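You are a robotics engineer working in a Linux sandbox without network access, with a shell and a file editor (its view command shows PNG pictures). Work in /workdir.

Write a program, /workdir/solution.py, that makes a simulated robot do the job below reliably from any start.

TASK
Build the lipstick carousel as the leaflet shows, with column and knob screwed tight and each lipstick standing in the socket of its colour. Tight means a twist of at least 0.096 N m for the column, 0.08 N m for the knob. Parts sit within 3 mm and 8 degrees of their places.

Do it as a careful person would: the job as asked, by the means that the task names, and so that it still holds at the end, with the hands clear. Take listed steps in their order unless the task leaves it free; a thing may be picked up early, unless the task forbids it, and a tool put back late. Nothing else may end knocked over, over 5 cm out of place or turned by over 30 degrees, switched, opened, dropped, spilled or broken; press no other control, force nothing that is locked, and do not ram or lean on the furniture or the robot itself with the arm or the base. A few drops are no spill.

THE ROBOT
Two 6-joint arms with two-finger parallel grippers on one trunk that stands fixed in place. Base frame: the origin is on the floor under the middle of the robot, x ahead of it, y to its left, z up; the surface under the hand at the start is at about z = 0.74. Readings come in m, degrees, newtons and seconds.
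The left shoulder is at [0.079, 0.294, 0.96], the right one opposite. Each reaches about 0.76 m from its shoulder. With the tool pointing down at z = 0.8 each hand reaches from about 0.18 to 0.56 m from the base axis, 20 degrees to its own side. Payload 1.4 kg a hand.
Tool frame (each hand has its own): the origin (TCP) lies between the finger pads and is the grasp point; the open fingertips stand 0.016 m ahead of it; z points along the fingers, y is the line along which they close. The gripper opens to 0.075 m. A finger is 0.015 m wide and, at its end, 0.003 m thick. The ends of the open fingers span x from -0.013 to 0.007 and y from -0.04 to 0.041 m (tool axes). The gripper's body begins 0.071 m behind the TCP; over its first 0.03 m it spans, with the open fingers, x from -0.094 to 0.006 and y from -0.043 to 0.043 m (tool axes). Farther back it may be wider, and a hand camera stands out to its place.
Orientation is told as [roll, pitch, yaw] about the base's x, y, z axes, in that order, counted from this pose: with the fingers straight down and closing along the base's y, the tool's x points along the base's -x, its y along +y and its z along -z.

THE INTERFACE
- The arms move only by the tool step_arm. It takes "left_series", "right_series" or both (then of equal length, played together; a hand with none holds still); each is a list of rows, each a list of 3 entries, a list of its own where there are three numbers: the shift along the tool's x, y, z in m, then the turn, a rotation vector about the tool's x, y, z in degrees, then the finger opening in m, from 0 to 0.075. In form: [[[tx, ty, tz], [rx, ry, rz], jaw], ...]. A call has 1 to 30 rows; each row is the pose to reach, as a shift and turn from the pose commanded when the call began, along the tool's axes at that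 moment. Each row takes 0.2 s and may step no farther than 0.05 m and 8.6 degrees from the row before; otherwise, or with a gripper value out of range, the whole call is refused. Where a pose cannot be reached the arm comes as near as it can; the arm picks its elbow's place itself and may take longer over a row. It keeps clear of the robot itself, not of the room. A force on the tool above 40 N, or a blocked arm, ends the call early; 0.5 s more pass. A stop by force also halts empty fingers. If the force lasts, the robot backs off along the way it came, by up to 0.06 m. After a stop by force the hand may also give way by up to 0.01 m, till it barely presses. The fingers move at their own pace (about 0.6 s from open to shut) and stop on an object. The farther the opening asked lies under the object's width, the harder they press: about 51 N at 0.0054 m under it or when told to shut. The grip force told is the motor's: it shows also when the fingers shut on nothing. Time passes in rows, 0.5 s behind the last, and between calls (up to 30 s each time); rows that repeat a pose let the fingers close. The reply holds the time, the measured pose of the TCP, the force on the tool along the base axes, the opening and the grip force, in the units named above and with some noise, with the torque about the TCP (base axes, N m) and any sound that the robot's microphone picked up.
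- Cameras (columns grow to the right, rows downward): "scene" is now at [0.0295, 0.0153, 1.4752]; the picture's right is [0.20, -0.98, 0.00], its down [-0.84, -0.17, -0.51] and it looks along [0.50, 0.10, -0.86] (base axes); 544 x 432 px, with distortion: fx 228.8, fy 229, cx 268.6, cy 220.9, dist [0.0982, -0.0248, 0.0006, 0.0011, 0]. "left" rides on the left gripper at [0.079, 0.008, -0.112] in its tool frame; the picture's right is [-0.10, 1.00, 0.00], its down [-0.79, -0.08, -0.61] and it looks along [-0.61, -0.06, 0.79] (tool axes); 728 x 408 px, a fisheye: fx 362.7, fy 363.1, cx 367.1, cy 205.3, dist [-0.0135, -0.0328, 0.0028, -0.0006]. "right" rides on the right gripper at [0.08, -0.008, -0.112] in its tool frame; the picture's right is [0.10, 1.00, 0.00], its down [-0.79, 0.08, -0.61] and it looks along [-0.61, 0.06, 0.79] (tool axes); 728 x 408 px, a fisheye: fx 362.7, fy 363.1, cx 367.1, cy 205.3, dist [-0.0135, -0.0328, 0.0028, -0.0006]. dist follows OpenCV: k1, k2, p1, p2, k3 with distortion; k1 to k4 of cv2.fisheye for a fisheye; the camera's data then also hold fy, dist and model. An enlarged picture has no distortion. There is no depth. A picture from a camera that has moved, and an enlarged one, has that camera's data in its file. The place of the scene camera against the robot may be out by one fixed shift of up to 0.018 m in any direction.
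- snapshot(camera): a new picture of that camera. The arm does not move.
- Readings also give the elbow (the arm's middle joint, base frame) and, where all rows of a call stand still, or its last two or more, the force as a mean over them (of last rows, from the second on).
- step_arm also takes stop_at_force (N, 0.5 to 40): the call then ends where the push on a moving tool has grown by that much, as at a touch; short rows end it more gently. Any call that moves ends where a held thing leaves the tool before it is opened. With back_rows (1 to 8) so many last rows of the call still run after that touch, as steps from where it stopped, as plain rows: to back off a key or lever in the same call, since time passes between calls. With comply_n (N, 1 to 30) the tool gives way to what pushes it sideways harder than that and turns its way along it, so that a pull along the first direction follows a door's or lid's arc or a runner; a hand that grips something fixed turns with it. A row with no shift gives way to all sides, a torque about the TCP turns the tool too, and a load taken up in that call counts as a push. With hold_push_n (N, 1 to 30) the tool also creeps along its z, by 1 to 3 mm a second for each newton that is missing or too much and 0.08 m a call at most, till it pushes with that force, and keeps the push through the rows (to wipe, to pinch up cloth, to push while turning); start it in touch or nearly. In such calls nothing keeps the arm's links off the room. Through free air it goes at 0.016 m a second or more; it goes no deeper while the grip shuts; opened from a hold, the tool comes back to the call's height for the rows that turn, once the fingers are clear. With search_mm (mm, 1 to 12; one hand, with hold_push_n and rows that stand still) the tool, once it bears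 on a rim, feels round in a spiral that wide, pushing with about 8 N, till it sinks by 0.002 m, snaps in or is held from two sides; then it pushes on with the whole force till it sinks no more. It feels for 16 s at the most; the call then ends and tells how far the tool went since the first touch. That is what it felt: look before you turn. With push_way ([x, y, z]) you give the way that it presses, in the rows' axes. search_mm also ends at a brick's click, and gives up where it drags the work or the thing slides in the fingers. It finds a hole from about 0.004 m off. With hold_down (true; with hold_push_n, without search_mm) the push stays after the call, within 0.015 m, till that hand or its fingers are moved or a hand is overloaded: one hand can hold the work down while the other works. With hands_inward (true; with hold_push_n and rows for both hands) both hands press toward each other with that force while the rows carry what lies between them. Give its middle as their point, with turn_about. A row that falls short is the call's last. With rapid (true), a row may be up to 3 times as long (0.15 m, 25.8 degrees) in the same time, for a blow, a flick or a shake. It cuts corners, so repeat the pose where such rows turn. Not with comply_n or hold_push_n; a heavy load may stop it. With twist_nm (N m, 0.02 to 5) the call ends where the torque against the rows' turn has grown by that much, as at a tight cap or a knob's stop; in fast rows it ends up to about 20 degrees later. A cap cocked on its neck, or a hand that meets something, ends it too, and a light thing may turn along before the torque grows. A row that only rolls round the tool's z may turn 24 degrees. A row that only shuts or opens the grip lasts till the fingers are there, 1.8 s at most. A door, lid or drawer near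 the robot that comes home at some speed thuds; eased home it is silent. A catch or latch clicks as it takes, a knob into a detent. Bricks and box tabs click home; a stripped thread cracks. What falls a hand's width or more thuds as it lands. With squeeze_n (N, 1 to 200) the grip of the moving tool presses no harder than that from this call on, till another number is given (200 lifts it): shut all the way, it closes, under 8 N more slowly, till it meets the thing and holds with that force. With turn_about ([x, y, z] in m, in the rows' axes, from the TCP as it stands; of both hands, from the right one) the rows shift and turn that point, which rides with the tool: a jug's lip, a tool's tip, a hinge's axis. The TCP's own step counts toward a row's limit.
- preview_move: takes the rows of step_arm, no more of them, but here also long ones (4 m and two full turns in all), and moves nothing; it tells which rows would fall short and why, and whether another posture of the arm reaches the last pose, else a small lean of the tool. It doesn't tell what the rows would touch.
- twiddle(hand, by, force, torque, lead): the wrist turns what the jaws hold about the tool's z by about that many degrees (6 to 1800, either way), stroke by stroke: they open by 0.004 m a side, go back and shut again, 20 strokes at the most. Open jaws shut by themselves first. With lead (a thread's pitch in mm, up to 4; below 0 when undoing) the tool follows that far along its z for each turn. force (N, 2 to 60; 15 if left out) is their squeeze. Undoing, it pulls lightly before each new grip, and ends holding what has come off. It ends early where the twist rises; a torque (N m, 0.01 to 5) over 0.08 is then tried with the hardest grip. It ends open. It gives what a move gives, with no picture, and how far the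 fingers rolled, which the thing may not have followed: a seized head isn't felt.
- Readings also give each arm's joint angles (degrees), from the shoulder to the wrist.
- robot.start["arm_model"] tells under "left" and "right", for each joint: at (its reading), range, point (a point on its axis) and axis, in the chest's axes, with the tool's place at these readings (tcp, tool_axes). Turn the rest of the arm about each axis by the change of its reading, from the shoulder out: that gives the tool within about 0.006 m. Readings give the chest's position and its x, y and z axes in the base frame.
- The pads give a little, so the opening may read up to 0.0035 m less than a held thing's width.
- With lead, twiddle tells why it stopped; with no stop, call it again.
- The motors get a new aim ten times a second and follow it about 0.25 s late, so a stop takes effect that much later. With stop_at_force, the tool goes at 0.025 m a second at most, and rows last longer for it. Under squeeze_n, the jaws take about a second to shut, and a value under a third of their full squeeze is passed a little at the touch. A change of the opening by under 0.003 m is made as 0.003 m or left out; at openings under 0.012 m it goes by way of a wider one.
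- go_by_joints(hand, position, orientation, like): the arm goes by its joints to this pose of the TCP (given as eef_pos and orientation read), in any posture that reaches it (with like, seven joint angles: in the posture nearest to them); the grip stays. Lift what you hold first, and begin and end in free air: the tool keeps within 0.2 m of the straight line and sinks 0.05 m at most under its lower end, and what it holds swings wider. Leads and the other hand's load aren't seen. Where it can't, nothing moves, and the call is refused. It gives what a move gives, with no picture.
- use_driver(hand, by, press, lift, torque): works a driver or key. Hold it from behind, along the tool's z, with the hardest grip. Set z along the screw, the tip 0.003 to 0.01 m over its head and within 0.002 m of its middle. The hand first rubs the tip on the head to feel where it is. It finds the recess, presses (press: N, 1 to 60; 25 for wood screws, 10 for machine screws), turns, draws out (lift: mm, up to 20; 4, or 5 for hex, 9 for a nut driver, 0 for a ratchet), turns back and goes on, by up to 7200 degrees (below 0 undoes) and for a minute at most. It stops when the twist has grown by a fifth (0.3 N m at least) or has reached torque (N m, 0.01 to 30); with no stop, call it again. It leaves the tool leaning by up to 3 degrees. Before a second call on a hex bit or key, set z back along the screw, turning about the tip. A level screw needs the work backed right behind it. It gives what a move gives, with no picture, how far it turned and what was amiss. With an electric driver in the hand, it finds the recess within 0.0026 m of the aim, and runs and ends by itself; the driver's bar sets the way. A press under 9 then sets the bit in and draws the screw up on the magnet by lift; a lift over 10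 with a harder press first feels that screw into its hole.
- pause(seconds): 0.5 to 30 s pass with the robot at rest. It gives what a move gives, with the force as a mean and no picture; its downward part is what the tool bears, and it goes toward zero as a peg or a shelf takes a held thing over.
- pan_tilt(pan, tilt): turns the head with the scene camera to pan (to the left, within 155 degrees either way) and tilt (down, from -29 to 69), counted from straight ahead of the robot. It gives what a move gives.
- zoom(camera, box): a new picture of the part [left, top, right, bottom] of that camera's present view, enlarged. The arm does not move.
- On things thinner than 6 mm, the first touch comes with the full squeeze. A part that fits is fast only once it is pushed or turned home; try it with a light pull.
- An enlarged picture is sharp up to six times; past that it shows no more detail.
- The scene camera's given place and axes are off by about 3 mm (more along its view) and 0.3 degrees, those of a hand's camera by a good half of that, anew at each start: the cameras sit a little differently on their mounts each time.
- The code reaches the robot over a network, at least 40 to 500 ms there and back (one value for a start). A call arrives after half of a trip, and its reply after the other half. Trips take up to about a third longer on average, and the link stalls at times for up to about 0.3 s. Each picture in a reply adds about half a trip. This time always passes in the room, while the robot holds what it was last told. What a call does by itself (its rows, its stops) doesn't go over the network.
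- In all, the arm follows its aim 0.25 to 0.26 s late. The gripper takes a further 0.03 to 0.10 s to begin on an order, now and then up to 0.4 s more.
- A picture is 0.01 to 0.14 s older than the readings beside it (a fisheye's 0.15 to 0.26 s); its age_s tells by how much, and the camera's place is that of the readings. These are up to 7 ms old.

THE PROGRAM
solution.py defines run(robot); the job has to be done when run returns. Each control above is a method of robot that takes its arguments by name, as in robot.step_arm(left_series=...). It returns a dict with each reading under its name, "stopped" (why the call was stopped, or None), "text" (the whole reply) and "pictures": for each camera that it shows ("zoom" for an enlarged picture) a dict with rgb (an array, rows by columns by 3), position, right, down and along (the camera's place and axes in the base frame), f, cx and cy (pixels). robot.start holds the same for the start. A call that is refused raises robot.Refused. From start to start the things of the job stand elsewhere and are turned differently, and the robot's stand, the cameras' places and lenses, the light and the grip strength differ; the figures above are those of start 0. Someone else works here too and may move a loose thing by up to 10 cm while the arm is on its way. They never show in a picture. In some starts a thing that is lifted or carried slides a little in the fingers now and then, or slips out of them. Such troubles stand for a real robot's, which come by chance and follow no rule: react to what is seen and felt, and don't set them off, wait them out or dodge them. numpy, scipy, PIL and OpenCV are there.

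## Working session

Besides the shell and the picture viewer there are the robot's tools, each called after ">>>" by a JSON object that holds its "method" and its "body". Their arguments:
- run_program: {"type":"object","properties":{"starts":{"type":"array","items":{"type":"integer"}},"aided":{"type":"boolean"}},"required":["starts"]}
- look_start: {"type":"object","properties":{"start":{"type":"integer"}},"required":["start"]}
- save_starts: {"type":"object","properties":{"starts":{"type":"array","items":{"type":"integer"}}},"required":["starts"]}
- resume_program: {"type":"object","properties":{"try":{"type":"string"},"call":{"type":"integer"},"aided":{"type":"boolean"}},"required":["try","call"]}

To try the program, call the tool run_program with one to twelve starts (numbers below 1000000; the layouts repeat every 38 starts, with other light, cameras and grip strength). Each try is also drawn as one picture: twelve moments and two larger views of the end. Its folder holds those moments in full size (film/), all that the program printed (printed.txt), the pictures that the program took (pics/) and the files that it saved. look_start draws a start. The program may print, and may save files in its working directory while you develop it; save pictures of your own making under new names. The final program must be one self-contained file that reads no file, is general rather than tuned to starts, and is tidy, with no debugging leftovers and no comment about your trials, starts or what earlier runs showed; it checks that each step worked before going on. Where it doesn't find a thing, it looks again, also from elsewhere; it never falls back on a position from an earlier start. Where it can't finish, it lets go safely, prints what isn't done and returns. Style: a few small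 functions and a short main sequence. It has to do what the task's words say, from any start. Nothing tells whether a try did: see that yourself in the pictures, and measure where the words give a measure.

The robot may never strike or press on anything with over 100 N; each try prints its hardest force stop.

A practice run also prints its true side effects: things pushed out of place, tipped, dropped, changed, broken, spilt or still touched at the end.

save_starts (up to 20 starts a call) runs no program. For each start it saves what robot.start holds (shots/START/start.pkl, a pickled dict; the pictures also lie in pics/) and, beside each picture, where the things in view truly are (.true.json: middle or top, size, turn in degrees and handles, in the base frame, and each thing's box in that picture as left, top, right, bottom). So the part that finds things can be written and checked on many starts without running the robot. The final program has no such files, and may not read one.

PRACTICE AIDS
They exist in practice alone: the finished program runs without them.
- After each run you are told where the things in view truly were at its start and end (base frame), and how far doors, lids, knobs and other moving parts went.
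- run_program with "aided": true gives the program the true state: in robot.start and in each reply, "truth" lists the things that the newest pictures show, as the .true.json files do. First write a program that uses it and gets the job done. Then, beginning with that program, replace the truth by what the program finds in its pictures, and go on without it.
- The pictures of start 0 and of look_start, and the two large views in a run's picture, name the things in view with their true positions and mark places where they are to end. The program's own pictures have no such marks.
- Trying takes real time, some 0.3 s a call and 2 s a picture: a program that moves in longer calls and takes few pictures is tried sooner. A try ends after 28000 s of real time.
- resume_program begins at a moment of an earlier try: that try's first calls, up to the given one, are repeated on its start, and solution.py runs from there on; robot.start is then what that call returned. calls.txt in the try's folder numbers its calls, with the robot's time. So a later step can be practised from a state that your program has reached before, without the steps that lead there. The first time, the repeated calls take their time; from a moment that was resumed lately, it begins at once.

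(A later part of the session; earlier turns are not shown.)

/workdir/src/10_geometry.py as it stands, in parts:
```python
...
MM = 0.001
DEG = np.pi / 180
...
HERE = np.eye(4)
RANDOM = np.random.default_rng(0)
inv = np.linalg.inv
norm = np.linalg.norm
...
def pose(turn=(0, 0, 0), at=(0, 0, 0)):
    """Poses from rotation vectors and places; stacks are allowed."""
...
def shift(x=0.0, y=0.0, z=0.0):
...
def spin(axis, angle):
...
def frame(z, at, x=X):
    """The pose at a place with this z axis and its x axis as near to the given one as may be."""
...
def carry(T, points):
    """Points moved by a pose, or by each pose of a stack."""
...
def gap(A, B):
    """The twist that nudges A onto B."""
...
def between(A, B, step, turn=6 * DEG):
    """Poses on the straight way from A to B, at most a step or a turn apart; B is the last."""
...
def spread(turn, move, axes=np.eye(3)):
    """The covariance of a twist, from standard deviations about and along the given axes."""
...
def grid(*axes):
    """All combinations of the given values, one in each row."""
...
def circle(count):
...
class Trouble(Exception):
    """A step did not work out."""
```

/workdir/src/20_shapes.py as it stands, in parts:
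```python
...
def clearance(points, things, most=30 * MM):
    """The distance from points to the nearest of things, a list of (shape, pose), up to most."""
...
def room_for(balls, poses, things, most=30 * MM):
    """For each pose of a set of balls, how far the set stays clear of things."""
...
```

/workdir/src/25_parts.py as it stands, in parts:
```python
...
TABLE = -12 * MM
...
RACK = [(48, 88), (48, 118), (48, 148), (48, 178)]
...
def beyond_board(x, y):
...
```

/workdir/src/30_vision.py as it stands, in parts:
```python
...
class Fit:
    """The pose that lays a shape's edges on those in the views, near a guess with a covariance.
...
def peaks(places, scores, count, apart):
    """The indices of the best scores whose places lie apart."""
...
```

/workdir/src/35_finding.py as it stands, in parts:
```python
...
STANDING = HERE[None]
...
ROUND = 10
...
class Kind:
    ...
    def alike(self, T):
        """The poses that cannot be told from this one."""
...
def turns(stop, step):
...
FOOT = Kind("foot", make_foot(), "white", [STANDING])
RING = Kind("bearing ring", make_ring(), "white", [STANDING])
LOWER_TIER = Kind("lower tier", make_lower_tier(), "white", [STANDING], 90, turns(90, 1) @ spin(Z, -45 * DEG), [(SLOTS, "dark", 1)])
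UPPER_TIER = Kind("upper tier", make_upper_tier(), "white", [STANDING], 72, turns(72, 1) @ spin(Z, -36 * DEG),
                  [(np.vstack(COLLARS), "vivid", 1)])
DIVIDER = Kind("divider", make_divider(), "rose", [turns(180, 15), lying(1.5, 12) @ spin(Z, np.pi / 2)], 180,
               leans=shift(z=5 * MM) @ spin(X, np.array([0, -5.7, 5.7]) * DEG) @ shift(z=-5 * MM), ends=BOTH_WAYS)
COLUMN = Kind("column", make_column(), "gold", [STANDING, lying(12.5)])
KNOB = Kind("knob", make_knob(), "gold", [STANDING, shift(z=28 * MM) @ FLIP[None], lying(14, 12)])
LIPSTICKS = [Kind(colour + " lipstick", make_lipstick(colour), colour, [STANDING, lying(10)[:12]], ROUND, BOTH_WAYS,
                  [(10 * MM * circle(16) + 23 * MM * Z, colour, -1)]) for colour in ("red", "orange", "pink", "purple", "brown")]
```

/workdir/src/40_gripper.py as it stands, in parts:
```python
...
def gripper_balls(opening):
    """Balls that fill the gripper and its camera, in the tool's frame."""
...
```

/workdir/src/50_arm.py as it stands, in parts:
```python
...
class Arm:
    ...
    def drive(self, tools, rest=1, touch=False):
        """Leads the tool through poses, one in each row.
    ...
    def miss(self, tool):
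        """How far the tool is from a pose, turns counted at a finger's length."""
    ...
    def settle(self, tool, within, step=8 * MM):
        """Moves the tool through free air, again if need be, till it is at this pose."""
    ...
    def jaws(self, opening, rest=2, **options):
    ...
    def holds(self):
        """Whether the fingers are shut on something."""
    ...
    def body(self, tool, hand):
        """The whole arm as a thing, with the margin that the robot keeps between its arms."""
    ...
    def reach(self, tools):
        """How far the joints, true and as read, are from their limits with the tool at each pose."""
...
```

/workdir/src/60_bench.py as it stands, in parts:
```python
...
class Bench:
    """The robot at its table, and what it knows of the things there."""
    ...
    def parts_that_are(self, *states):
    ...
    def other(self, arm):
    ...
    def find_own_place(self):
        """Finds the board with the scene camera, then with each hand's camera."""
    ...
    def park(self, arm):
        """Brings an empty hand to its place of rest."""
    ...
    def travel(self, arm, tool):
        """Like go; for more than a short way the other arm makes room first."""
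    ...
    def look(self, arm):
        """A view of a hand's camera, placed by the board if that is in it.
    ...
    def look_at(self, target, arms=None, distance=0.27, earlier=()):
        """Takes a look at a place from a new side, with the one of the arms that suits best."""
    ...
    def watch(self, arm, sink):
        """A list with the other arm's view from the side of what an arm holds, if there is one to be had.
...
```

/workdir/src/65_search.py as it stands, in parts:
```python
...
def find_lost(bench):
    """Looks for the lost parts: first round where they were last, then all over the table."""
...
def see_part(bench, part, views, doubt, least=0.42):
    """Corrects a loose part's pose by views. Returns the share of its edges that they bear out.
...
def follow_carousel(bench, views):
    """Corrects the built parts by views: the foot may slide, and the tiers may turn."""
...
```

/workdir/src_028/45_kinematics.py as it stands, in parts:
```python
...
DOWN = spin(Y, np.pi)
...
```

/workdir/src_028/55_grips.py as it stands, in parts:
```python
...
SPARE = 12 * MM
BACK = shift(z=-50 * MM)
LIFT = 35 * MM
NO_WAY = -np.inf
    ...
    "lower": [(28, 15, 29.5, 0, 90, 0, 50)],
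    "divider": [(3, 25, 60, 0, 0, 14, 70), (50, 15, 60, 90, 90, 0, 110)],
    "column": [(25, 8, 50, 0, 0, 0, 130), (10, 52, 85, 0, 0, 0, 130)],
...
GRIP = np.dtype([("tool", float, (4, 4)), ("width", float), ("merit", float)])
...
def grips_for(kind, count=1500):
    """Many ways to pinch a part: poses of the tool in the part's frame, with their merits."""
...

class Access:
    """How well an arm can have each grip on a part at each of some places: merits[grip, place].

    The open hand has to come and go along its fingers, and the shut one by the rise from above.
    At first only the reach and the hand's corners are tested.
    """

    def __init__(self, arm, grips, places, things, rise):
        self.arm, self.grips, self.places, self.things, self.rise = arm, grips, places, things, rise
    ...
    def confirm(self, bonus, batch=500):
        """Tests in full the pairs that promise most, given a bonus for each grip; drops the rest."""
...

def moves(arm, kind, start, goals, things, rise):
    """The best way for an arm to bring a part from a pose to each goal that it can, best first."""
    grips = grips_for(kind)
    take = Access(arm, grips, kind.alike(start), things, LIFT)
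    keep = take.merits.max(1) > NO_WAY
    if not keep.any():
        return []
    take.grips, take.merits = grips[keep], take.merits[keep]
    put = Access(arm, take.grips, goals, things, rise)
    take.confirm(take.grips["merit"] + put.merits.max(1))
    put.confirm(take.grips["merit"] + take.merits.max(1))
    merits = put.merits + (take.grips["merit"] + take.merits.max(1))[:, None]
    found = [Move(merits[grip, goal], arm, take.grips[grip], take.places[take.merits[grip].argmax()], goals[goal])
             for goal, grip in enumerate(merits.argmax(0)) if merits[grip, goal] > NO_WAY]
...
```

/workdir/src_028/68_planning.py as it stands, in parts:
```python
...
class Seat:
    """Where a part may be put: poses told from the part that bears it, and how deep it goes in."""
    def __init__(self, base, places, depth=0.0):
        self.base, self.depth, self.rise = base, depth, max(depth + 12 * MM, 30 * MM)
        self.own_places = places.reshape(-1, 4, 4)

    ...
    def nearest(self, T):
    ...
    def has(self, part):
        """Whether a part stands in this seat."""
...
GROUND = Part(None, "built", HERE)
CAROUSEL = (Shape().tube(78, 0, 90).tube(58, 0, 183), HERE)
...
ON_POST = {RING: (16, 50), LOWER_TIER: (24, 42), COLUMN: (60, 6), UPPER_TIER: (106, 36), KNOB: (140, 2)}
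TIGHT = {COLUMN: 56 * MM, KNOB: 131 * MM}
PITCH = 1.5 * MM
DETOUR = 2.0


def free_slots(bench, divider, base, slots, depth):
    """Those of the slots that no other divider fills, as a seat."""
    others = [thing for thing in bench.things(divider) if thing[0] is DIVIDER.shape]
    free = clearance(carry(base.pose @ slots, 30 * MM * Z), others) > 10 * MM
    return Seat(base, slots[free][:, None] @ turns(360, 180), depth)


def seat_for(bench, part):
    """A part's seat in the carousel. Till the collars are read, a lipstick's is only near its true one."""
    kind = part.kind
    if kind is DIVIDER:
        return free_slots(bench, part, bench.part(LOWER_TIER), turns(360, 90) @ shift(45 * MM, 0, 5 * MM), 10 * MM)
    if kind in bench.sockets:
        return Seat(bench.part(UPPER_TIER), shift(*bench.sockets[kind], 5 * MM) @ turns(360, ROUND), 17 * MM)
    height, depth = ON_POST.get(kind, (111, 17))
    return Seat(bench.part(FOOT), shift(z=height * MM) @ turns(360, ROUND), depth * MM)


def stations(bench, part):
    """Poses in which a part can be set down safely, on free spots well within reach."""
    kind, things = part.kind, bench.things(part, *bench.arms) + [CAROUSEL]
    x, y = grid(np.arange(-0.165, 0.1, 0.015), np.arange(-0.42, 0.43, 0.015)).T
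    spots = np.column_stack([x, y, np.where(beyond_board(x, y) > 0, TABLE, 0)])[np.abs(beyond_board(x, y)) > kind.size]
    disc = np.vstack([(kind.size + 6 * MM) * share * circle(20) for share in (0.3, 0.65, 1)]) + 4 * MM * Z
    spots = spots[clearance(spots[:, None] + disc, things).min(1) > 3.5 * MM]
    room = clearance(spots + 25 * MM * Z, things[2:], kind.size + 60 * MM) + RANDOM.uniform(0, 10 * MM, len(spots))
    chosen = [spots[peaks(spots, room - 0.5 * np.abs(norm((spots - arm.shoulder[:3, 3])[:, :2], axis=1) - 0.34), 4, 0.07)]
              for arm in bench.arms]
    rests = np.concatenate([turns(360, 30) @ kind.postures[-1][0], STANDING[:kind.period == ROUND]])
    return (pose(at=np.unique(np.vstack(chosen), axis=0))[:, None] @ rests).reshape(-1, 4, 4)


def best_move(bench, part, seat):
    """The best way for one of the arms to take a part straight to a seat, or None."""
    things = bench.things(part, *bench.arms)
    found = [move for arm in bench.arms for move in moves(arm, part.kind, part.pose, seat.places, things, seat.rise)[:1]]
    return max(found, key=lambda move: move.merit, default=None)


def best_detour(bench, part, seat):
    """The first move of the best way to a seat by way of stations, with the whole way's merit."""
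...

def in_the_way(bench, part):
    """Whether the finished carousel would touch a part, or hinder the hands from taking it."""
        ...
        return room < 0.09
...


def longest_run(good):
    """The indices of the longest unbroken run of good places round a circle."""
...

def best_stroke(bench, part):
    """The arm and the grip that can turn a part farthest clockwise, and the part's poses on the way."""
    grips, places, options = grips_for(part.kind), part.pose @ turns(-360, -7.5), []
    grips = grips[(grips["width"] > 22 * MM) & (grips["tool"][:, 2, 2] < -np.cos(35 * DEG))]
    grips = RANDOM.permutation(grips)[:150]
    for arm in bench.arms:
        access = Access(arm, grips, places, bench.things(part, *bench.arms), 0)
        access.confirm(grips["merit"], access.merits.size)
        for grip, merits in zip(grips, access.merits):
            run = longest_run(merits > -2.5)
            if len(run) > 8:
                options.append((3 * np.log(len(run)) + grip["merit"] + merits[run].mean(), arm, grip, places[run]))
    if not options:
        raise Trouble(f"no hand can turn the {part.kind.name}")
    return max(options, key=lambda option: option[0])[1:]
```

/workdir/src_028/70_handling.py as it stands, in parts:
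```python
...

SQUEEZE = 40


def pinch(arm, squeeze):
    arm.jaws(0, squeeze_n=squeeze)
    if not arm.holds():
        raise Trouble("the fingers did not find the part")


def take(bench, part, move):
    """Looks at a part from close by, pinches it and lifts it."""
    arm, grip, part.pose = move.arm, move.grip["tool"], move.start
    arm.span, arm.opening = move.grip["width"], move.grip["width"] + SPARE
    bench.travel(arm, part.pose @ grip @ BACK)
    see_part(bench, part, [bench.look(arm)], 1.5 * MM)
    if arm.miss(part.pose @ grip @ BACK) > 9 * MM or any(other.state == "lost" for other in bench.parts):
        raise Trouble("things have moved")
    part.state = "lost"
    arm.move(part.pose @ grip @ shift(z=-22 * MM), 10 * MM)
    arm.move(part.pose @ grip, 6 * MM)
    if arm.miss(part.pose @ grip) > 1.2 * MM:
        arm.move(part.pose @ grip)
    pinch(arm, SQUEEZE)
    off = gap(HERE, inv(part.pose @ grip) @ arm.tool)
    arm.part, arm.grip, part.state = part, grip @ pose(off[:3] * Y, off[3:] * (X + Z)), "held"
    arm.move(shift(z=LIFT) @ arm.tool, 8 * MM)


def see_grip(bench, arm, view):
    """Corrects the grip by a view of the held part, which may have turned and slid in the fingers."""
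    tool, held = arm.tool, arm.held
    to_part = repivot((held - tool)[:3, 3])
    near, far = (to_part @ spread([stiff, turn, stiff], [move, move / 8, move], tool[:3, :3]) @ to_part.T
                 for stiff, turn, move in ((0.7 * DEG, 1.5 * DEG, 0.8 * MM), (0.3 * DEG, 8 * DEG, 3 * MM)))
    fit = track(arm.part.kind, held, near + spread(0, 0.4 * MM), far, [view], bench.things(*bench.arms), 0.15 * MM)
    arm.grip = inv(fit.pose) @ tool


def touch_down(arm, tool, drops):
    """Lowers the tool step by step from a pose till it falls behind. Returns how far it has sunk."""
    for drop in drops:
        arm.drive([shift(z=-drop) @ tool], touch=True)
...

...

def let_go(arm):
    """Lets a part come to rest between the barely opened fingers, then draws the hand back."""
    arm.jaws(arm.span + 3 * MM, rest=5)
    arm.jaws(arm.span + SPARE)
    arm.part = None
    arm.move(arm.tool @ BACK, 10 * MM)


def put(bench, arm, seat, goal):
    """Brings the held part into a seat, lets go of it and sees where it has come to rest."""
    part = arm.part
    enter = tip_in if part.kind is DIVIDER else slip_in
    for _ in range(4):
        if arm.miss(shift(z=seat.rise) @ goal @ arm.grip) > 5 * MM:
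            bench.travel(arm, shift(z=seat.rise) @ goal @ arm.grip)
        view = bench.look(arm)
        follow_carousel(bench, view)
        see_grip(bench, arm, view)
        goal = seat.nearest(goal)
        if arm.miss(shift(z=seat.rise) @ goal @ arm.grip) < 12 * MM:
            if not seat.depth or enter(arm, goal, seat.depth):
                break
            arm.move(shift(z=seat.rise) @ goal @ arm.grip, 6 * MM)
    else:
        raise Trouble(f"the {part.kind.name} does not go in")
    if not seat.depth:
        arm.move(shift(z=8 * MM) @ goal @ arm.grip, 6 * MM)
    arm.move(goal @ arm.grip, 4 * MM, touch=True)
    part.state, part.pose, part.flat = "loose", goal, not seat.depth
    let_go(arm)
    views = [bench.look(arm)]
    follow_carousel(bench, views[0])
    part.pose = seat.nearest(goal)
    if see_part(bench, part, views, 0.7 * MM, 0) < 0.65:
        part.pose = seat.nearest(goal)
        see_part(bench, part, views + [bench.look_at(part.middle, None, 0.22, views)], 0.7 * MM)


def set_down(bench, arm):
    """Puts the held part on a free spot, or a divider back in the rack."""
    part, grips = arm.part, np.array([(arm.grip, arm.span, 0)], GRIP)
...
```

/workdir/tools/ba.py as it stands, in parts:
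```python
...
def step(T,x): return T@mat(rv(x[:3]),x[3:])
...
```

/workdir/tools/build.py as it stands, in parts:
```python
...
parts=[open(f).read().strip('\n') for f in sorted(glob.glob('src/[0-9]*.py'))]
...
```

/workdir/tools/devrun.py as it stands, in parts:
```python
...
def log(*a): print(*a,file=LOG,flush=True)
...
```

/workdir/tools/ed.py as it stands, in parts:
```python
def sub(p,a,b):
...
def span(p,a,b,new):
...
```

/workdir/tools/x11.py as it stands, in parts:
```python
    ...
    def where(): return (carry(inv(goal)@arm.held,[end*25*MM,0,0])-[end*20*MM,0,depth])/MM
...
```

```bash
cd /workdir; export PYTHONPATH=$PYTHONPATH:/workdir/tools OMP_NUM_THREADS=1; python - <<'E'
from ed import *
sub('src/55_grips.py','''    "divider": [(3, 25, 60, 0, 0, 14, 70), (50, 15, 60, 90, 90, 0, 110)],''','''    "divider": [(3, 25, 60, 0, 0, 14, 70), (50, 8, 60, 90, 90, 0, 110), (3, 8, 28, 0, 0, 18, 130)],''')
sub('src/55_grips.py','''class Access:''','''def passing_grips():
    """Ways to pinch a divider that leave its top to the other hand; for one that lies flat, with the very tips."""
    height, tilt = grid([11, 16, 21], range(-120, -59, 10)).T
    tips = np.zeros(len(tilt), GRIP)
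    tips["tool"] = spin(Z, 90 * DEG) @ shift(z=height * MM) @ DOWN @ spin(Y, tilt * DEG) @ shift(z=-16.5 * MM)
    tips["width"], tips["merit"] = 50 * MM, -3 - np.abs(tilt + 90) / 15
    grips = grips_for(DIVIDER)
    return np.concatenate([tips, grips[(grips["tool"][:, 2, 3] < 25 * MM) & (grips["tool"][:, 2, 2] > -0.5)]])


class Access:''')
sub('src/55_grips.py','''def moves(arm, kind, start, goals, things, rise):
    """The best way for an arm to bring a part from a pose to each goal that it can, best first."""
    grips = grips_for(kind)
    take = Access(arm, grips, kind.alike(start), things, LIFT)
''','''def moves(arm, grips, starts, goals, things, rise):
    """The best way for an arm to bring a part to each goal that it can, best first.

    starts are the poses that all stand for the part as it lies.
    """
    take = Access(arm, grips, starts, things, LIFT)
''')
span('src/68_planning.py','def free_slots','def in_the_way','''def free_slots(bench, divider, base, slots, depth):
    """Those of the slots that no other divider fills, as a seat."""
    others = [thing for thing in bench.things(divider) if thing[0] is DIVIDER.shape]
    free = clearance(carry(base.pose @ slots, 30 * MM * Z), others) > 10 * MM
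    return Seat(base, slots[free][:, None] @ turns(360, 180), depth)


def seat_for(bench, part):
    """A part's seat in the carousel. Till the collars are read, a lipstick's is only near its true one."""
    kind = part.kind
    if kind is DIVIDER:
        return free_slots(bench, part, bench.part(LOWER_TIER), turns(360, 90) @ shift(45 * MM, 0, 5 * MM), 10 * MM)
    if kind in bench.sockets:
        return Seat(bench.part(UPPER_TIER), shift(*bench.sockets[kind], 5 * MM) @ turns(360, ROUND), 17 * MM)
    height, depth = ON_POST.get(kind, (111, 17))
    return Seat(bench.part(FOOT), shift(z=height * MM) @ turns(360, ROUND), depth * MM)


def stations(bench, part):
    """Poses in which a part can be set down, on free spots well within reach."""
    kind, things = part.kind, bench.things(part) + [CAROUSEL]
    x, y = grid(np.arange(-0.165, 0.1, 0.015), np.arange(-0.42, 0.43, 0.015)).T
    spots = np.column_stack([x, y, np.where(beyond_board(x, y) > 0, TABLE, 0)])[np.abs(beyond_board(x, y)) > kind.size]
    disc = np.vstack([(kind.size + 6 * MM) * share * circle(20) for share in (0.3, 0.65, 1)]) + 4 * MM * Z
    spots = spots[clearance(spots[:, None] + disc, things).min(1) > 3.5 * MM]
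    room = clearance(spots + 25 * MM * Z, things[2:], kind.size + 60 * MM) + RANDOM.uniform(0, 10 * MM, len(spots))
    awkward = [np.abs(norm((spots - arm.shoulder[:3, 3])[:, :2], axis=1) - 0.34) for arm in bench.arms]
    chosen = np.unique([peaks(spots, room - 0.5 * some, 4, 0.07) for some in awkward][0] +
                       [peaks(spots, room - 0.5 * some, 4, 0.07) for some in awkward][1]).astype(int)
    rests = np.concatenate([turns(360, 30) @ kind.postures[-1][0], STANDING])
    return (pose(at=spots[chosen])[:, None] @ rests).reshape(-1, 4, 4)


def best(found):
    return max(found, key=lambda move: move.merit, default=None)


def best_move(bench, part, seat):
    """The best way for one of the arms to take a part straight to a seat, or None."""
    ways = grips_for(part.kind), part.kind.alike(part.pose), seat.places, bench.things(part), seat.rise
    return best(move for arm in bench.arms for move in moves(arm, *ways))


def best_place(bench, arm, seat, wish=HERE):
    """The place in a seat to which the arm can bring what it holds, if it can the one wished for, or None."""
    grips = np.array([(arm.grip, arm.span, 0)], GRIP)
    access = Access(arm, grips, seat.places, bench.things(), seat.rise)
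    access.confirm(grips["merit"])
    if access.merits.max(initial=NO_WAY) == NO_WAY:
        return None
    return seat.places[(access.merits[0] + 20 * (seat.places == seat.nearest(wish)).all((1, 2))).argmax()]


def best_detour(bench, part, seat):
    """The first move of the best way to a seat by way of stations, with the whole way's merit."""
    kind, things, stops = part.kind, bench.things(part), stations(bench, part)
    grips, edges = RANDOM.permutation(grips_for(kind))[:300], NO_WAY
    for arm in bench.arms:
        accesses = [Access(arm, grips, kind.alike(T), things + [CAROUSEL], LIFT) for T in stops]
        for ends in ((kind.alike(part.pose), things, LIFT), (seat.places, things, seat.rise)):
            accesses.append(Access(arm, grips, *ends))
            accesses[-1].confirm(grips["merit"], 4000)
        merits = np.array([access.merits.max(1) for access in accesses]) + grips["merit"] / 2
        edges = np.maximum(edges, (merits[:, None] + merits).max(2))
    first, edges[-2] = edges[-2, :-2].copy(), NO_WAY
    rest = -dijkstra(DETOUR - edges.T, indices=len(stops) + 1)[:-2]
    found = []
    for stop in np.argsort(-first - rest)[:8]:
        if first[stop] + rest[stop] > NO_WAY and len(found) < 3:
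            move = best_move(bench, part, Seat(GROUND, kind.alike(stops[stop])))
            found += [move._replace(merit=move.merit + rest[stop])] if move else []
    return best(found)


def best_handover(bench, divider, seat):
    """The best two moves by which one hand lifts a divider and the other takes it on to a seat, or None."""
    things, found = bench.things(divider), []
    for giver, side in zip(bench.arms, (-1, 1)):
        x, y, yaw, lean = grid([0.32, 0.38], [-0.05, 0.05], [-30, 0, 30], [35, 50]).T
        meetings = bench.base @ shift(x, y, 0.94) @ spin(Z, yaw * DEG) @ spin(X, -side * lean * DEG)
        starts = DIVIDER.alike(divider.pose)
        for first in moves(giver, passing_grips(), starts, np.concatenate(meetings[:, None] @ turns(360, 180)), things, 0)[:4]:
            busy = giver.body(first.goal @ first.grip["tool"], gripper_balls(first.grip["width"]))
            second = moves(bench.other(giver), grips_for(DIVIDER), DIVIDER.alike(first.goal)[:2], seat.places,
                           things + [busy], seat.rise)
            found += [(first, move) for move in second[:1]]
    return max(found, key=lambda pair: pair[0].merit + pair[1].merit, default=None)


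''')
sub('src/68_planning.py','bench.things(part, *bench.arms) + [CAROUSEL]','bench.things(part) + [CAROUSEL]')
sub('src/68_planning.py','max(depth + 12 * MM, 30 * MM)','max(depth + 18 * MM, 30 * MM)')
sub('src/68_planning.py','''    chosen = np.unique([peaks(spots, room - 0.5 * some, 4, 0.07) for some in awkward][0] +
                       [peaks(spots, room - 0.5 * some, 4, 0.07) for some in awkward][1]).astype(int)
''','''    chosen = list({spot for some in awkward for spot in peaks(spots, room - 0.5 * some, 4, 0.07)})
''')
sub('src/68_planning.py','''    rests = np.concatenate([turns(360, 30) @ kind.postures[-1][0], STANDING])
''','''    rests = np.concatenate([turns(360, 30) @ kind.postures[-1][0], STANDING])
''')
span('src/68_planning.py','def best_stroke',None,'''def best_stroke(bench, part):
    """The arm and the grip that can turn a part farthest clockwise, and the tool's way, told from the part."""
    places = shift(z=TIGHT[part.kind] - part.pose[2, 3]) @ part.pose @ turns(-360, -360 / ROWS_A_TURN)
    grips, options = grips_for(part.kind), []
    grips = grips[(grips["width"] > 22 * MM) & (grips["tool"][:, 2, 2] < -np.cos(35 * DEG))]
    grips = RANDOM.permutation(grips)[:150]
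    for arm in bench.arms:
        access = Access(arm, grips, places, bench.things(part), 0)
        access.confirm(grips["merit"], access.merits.size)
        for grip, merits in zip(grips, access.merits):
            run = longest_run(merits > -2.5)
            if len(run) > 8:
                merit = 3 * np.log(len(run)) + grip["merit"] + merits[run].mean()
                options.append((merit, arm, grip["width"], inv(places[0]) @ places[run] @ grip["tool"]))
    if not options:
        raise Trouble(f"no hand can turn the {part.kind.name}")
    return max(options, key=lambda option: option[0])[1:]
''')
sub('src/68_planning.py','PITCH = 1.5 * MM\n','PITCH = 1.5 * MM\nROWS_A_TURN = 48\n')

span('src/70_handling.py','def pinch','def touch_down','''def pinch(arm, squeeze):
    arm.jaws(0, squeeze_n=squeeze)
    if not -min(3.5 * MM, 0.7 * arm.span) < arm.width - arm.span < 3 * MM:
        raise Trouble("the fingers did not find the part")


def lift(bench, arm):
    """Lifts what the hand has just pinched, well clear of the post; a divider is first righted in its slot."""
    held = arm.held
    if arm.part.kind is DIVIDER and held[2, 2] > np.cos(10 * DEG):
        held = frame(Z, carry(held, 5 * MM * Z), held[:3, 0]) @ shift(z=-5 * MM)
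    on_post = norm((held - bench.part(FOOT).pose)[:2, 3]) < 15 * MM and held[2, 3] < 0.12
    tool, lifted = held @ arm.grip, shift(z=LIFT * (2 if on_post else 1)) @ held @ arm.grip
    arm.drive([*between(arm.tool, tool, 2 * MM, 2 * DEG), *between(tool, lifted, 8 * MM)])


def take(bench, part, move, deeper=0.0):
    """Looks at a part from close by, pinches it and lifts it; the other hand lets go of it if it has it."""
    arm, grip, part.pose = move.arm, move.grip["tool"], move.start
    arm.span, arm.opening = move.grip["width"], move.grip["width"] + SPARE
    bench.travel(arm, part.pose @ grip @ BACK)
    see_part(bench, part, [bench.look(arm)], 1.5 * MM)
    if arm.miss(part.pose @ grip @ BACK) > 9 * MM or bench.parts_that_are("lost"):
        raise Trouble("things have moved")
    part.state, grip = "lost", grip @ shift(z=deeper)
    arm.move(part.pose @ grip @ shift(z=-22 * MM), 10 * MM)
    arm.move(part.pose @ grip, 6 * MM, touch=deeper > 0)
    if not deeper and arm.miss(part.pose @ grip) > 1.2 * MM:
        arm.move(part.pose @ grip)
    pinch(arm, SQUEEZE)
    off = gap(HERE, inv(part.pose @ grip) @ arm.tool)
    arm.part, arm.grip, part.state = part, grip @ pose(off[:3] * Y, off[3:] * (X + Z)), "held"
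    if bench.other(arm).part:
        let_go(bench.other(arm))
    lift(bench, arm)


''')
span('src/70_handling.py','def let_go',None,'''def let_go(arm):
    """Lets a part come to rest between the barely opened fingers, then draws the hand back."""
    width, arm.part = arm.width + 1 * MM, None
    arm.jaws(width + 3 * MM, rest=5)
    arm.jaws(width + SPARE)
    arm.move(arm.tool @ BACK, 10 * MM)


def enter(bench, arm, seat, goal):
    """Lines the held part up over a seat and starts it in. Returns the place, and the arms that look on."""
    for _ in range(5):
        if arm.miss(shift(z=seat.rise) @ goal @ arm.grip) > 4 * MM:
            bench.travel(arm, shift(z=seat.rise) @ goal @ arm.grip)
        views = (bench.watch(arm, seat.rise) if seat.depth else []) + [bench.look(arm)]
        follow_carousel(bench, views)
        see_grip(bench, arm, views)
        goal = best_place(bench, arm, seat, goal)
        if goal is None:
            break
        if arm.miss(shift(z=seat.rise) @ goal @ arm.grip) < 9 * MM:
            if not seat.depth:
                arm.move(shift(z=8 * MM) @ goal @ arm.grip, 6 * MM)
            if not seat.depth or (tip_in if arm.part.kind is DIVIDER else slip_in)(arm, goal, seat.depth):
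                return goal, [view.arm for view in views]
            arm.move(shift(z=seat.rise) @ goal @ arm.grip, 6 * MM)
    raise Trouble(f"the {arm.part.kind.name} does not go in")


def put(bench, arm, seat, goal):
    """Brings the held part into a seat, lets go of it and sees where it has come to rest."""
    part = arm.part
    goal, lookers = enter(bench, arm, seat, goal)
    arm.move(goal @ arm.grip, 4 * MM, touch=True)
    part.state, part.pose, part.flat = "loose", goal, not seat.depth
    let_go(arm)
    views = [bench.look(looker) for looker in lookers]
    follow_carousel(bench, views)
    part.pose = seat.nearest(goal)
    if see_part(bench, part, views, 0.7 * MM, 0) < 0.6:
        part.pose = seat.nearest(goal)
        see_part(bench, part, views + [bench.look_at(part.middle, None, 0.22, views)], 0.7 * MM)


def set_down(bench, arm):
    """Puts a held divider back in the rack, or else the held part on a free spot, from as low as can be."""
    part, arm.span = arm.part, arm.width + 1 * MM
    if room_for(part.kind.skin, arm.held, bench.things()) < 10 * MM:
        lift(bench, arm)
    if part.kind is DIVIDER:
        rack = free_slots(bench, part, GROUND, shift(*np.transpose(RACK) * MM), 12 * MM)
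        goal = best_place(bench, arm, rack)
        with contextlib.suppress(Trouble):
            if goal is not None:
                return put(bench, arm, rack, goal)
    spots = np.concatenate([part.kind.alike(T) for T in stations(bench, part)])
    for drop in (0, 4, 10, 20, 40) if arm.holds() else ():
        goal = best_place(bench, arm, Seat(GROUND, shift(z=drop * MM) @ spots))
        if goal is not None:
            return put(bench, arm, Seat(GROUND, part.kind.alike(goal)), goal)
    raise Trouble(f"the {part.kind.name} has not been set down")


def turn(arm, way, squeeze, press):
    """Pinches at the first of these poses, turns through them pressing down, and goes back open.

    Returns the twist that the part put up at the end.
    """
    arm.settle(way[0], 1.5 * MM)
    pinch(arm, squeeze)
    sunk = np.minimum(np.arange(1, len(way) + 1) * 1.5 * MM, press)
    arm.drive(shift(z=-sunk) @ way, touch=True)
    loaded = arm.twist
    arm.jaws(arm.span + SPARE)
    twist = loaded - arm.twist
    arm.drive(way[::-1])
    return twist


def wind_down(arm, part, way, rows):
    """Turns a part by so many rows of a way, with a grip that slips at the thread's end."""
    while rows > 0:
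        steps = min(len(way) - 1, max(int(rows), 4))
        turn(arm, part.pose @ way[:steps + 1], 15, 2 * MM)
        sunk = min(PITCH * steps / ROWS_A_TURN, part.pose[2, 3] - TIGHT[part.kind])
        part.pose, rows = shift(z=-sunk) @ part.pose, rows - steps


def screw(bench, part):
    """Turns a part down its thread, then firmly till it is tight."""
    arm, arm.span, way = best_stroke(bench, part)
    arm.opening = arm.span + SPARE
    bench.travel(arm, part.pose @ way[0] @ BACK)
    follow_carousel(bench, [bench.look(arm)])
    rows = ROWS_A_TURN * (part.pose[2, 3] - TIGHT[part.kind]) / PITCH
    for squeeze in (25, 25, 30, 36, 45):
        wind_down(arm, part, way, rows + ROWS_A_TURN / 6)
        twist, rows = turn(arm, part.pose @ between(way[0], way[2], 1, 1.5 * DEG), squeeze, 4 * MM), ROWS_A_TURN / 4
        if twist > FIRM:
            break
    arm.move(arm.tool @ BACK, 10 * MM)
    views = [bench.look(arm)]
    follow_carousel(bench, views)
    doubt = spread(0.3 * DEG, [0.5 * MM, 0.5 * MM, 3 * MM])
    proud = Fit(part.kind.shape, part.pose, doubt, views, bench.things(part), slop=0.25 * MM).pose[2, 3] - TIGHT[part.kind]
    if twist < FIRM or proud > 3 * MM:
        part.pose = shift(z=max(proud, 0)) @ part.pose
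        raise Trouble(f"the {part.kind.name} is not tight")
''')
sub('src/70_handling.py','SQUEEZE = 40\n','SQUEEZE = 40\nFIRM = 0.15\n')
E
cat > src/80_main.py <<'E'
# ---------------------------------------------------------------- the job

def bring(bench, part, move, seat=None):
    """Carries out a move to a seat, or else to a station. Returns whether there was a move."""
    if move:
        take(bench, part, move)
        put(bench, move.arm, seat or Seat(GROUND, part.kind.alike(move.goal)), move.goal)
    return bool(move)


def hand_over(bench, divider, seat):
    """Brings a fallen divider into a seat by way of both hands. Returns whether there was a way."""
    first, second = best_handover(bench, divider, seat) or (None, None)
    if first:
        giver = first.arm
        take(bench, divider, first, 4 * MM)
        bench.travel(giver, first.goal @ giver.grip)
        see_grip(bench, giver, [bench.look(giver)])
        divider.flat = False
        bring(bench, divider, second._replace(start=giver.held @ inv(first.goal) @ second.start), seat)
    return bool(first)


def advance(bench, part):
    """Brings a part into its seat, or to a station for a new grip. Returns whether there was a way."""
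    seat = seat_for(bench, part)
    move = best_move(bench, part, seat)
    if part.kind is DIVIDER:
        return bring(bench, part, move, seat) or hand_over(bench, part, seat)
    detour = (not move or move.merit < -DETOUR - 0.5) and best_detour(bench, part, seat)
    if detour and (not move or detour.merit > move.merit):
        return bring(bench, part, detour)
    return bring(bench, part, move, seat)


def move_aside(bench, part):
    """Brings a part to a station from which it can get to its seat. Returns whether there was a way."""
    return part.kind is not DIVIDER and bring(bench, part, best_detour(bench, part, seat_for(bench, part)))


def make_room(bench, *parts):
    """Moves those of the parts aside that lie too near the carousel."""
    for part in parts:
        if part.state == "loose" and in_the_way(bench, part):
            move_aside(bench, part)


def unseated(bench, parts):
    """Those of the parts that are not in their seats; the others count as built in from now on."""
    for part in parts:
        if part.state == "loose" and seat_for(bench, part).has(part):
            place = seat_for(bench, part).nearest(part.pose)
            part.state, part.pose = "built", frame(Z, place[:3, 3], part.pose[:3, 0])
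    return [part for part in parts if part.state != "built"]


def build_in(bench, *parts):
    """Brings parts into their seats, in any order; a part that hinders them is moved aside."""
    for _ in range(7 * len(parts)):
        left = unseated(bench, parts)
        if not left:
            return
        loose = [part for part in left if part.state == "loose"]
        hinder = [other for other in bench.parts_that_are("loose")
                  if any(0 < norm(other.middle - part.middle) < part.kind.size + other.kind.size for part in loose)]
        if not any(advance(bench, part) for part in loose) and not any(move_aside(bench, part) for part in hinder):
            break
    raise Trouble(f"the {left[0].kind.name} is {'out of reach' if loose else 'not to be found'}")


def check(bench, *parts):
    """Looks at the carousel from all round, and puts back those of the parts that have left their seats."""
    views = []
    for _ in range(3):
        views.append(bench.look_at(np.mean([part.middle for part in parts], 0), None, 0.25, views))
    follow_carousel(bench, views)
    for part in parts:
        if part.state == "built":
            with contextlib.suppress(Trouble):
                see_part(bench, part, views, 0.7 * MM, 0.3)
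            unseated(bench, [part])
    find_lost(bench)
    build_in(bench, *parts)


def free_hands(bench):
    """Empties both hands; a part that has left the fingers is lost."""
    for arm in bench.arms:
        if arm.part and not arm.holds():
            arm.part.state, arm.part.pose, arm.part.flat = "lost", arm.held, False
        if arm.opening == 0 and not (arm.part and arm.holds()):
            let_go(arm)
    for arm in bench.arms:
        if arm.part:
            set_down(bench, arm)


def insist(bench, step, *parts):
    """Does a step; after trouble it frees the hands, finds what is lost and tries again."""
    for attempts_left in range(7 + 2 * len(parts), -1, -1):
        try:
            free_hands(bench)
            find_lost(bench)
            return step(bench, *parts)
        except (Trouble, ValueError, bench.robot.Refused):
            if not attempts_left:
                raise
            for part in bench.parts_that_are("missing"):
                part.state = "lost" if part in parts else "missing"


def steps_for(bench):
    """The leaflet's steps in their order, after making room for them."""
    ring, lower, upper, column, knob = map(bench.part, (RING, LOWER_TIER, UPPER_TIER, COLUMN, KNOB))
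    dividers, lipsticks = bench.parts[:4], list(map(bench.part, LIPSTICKS))
    return [(make_room, upper, column, knob, *lipsticks),
            (build_in, ring), (build_in, lower), (build_in, *dividers), (check, *dividers),
            (build_in, column), (screw, column), (build_in, upper), (build_in, knob), (screw, knob),
            (read_collars,), (build_in, *lipsticks), (check, *lipsticks)]


def run(robot):
    bench = Bench(robot)
    steps = steps_for(bench)
    try:
        bench.find_own_place()
        while steps:
            insist(bench, *steps[0])
            steps.pop(0)
    except (Trouble, ValueError, robot.Refused) as trouble:
        left = [f"{step.__name__.replace('_', ' ')} {part.kind.name}"
                for step, *parts in steps if step in (build_in, screw) for part in parts
                if step is screw or part.state != "built"]
        print(f"Stopped because {trouble}. Not done: {', '.join(left) or 'the last check'}.")
    with contextlib.suppress(Trouble):
        free_hands(bench)
    for arm in bench.arms:
        with contextlib.suppress(Trouble):
            bench.park(arm)
E
python tools/build.py; grep -n "bench.arms)" src/*.py; grep -n "wrap(" src/*.py
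```

```text
2286 lines
```

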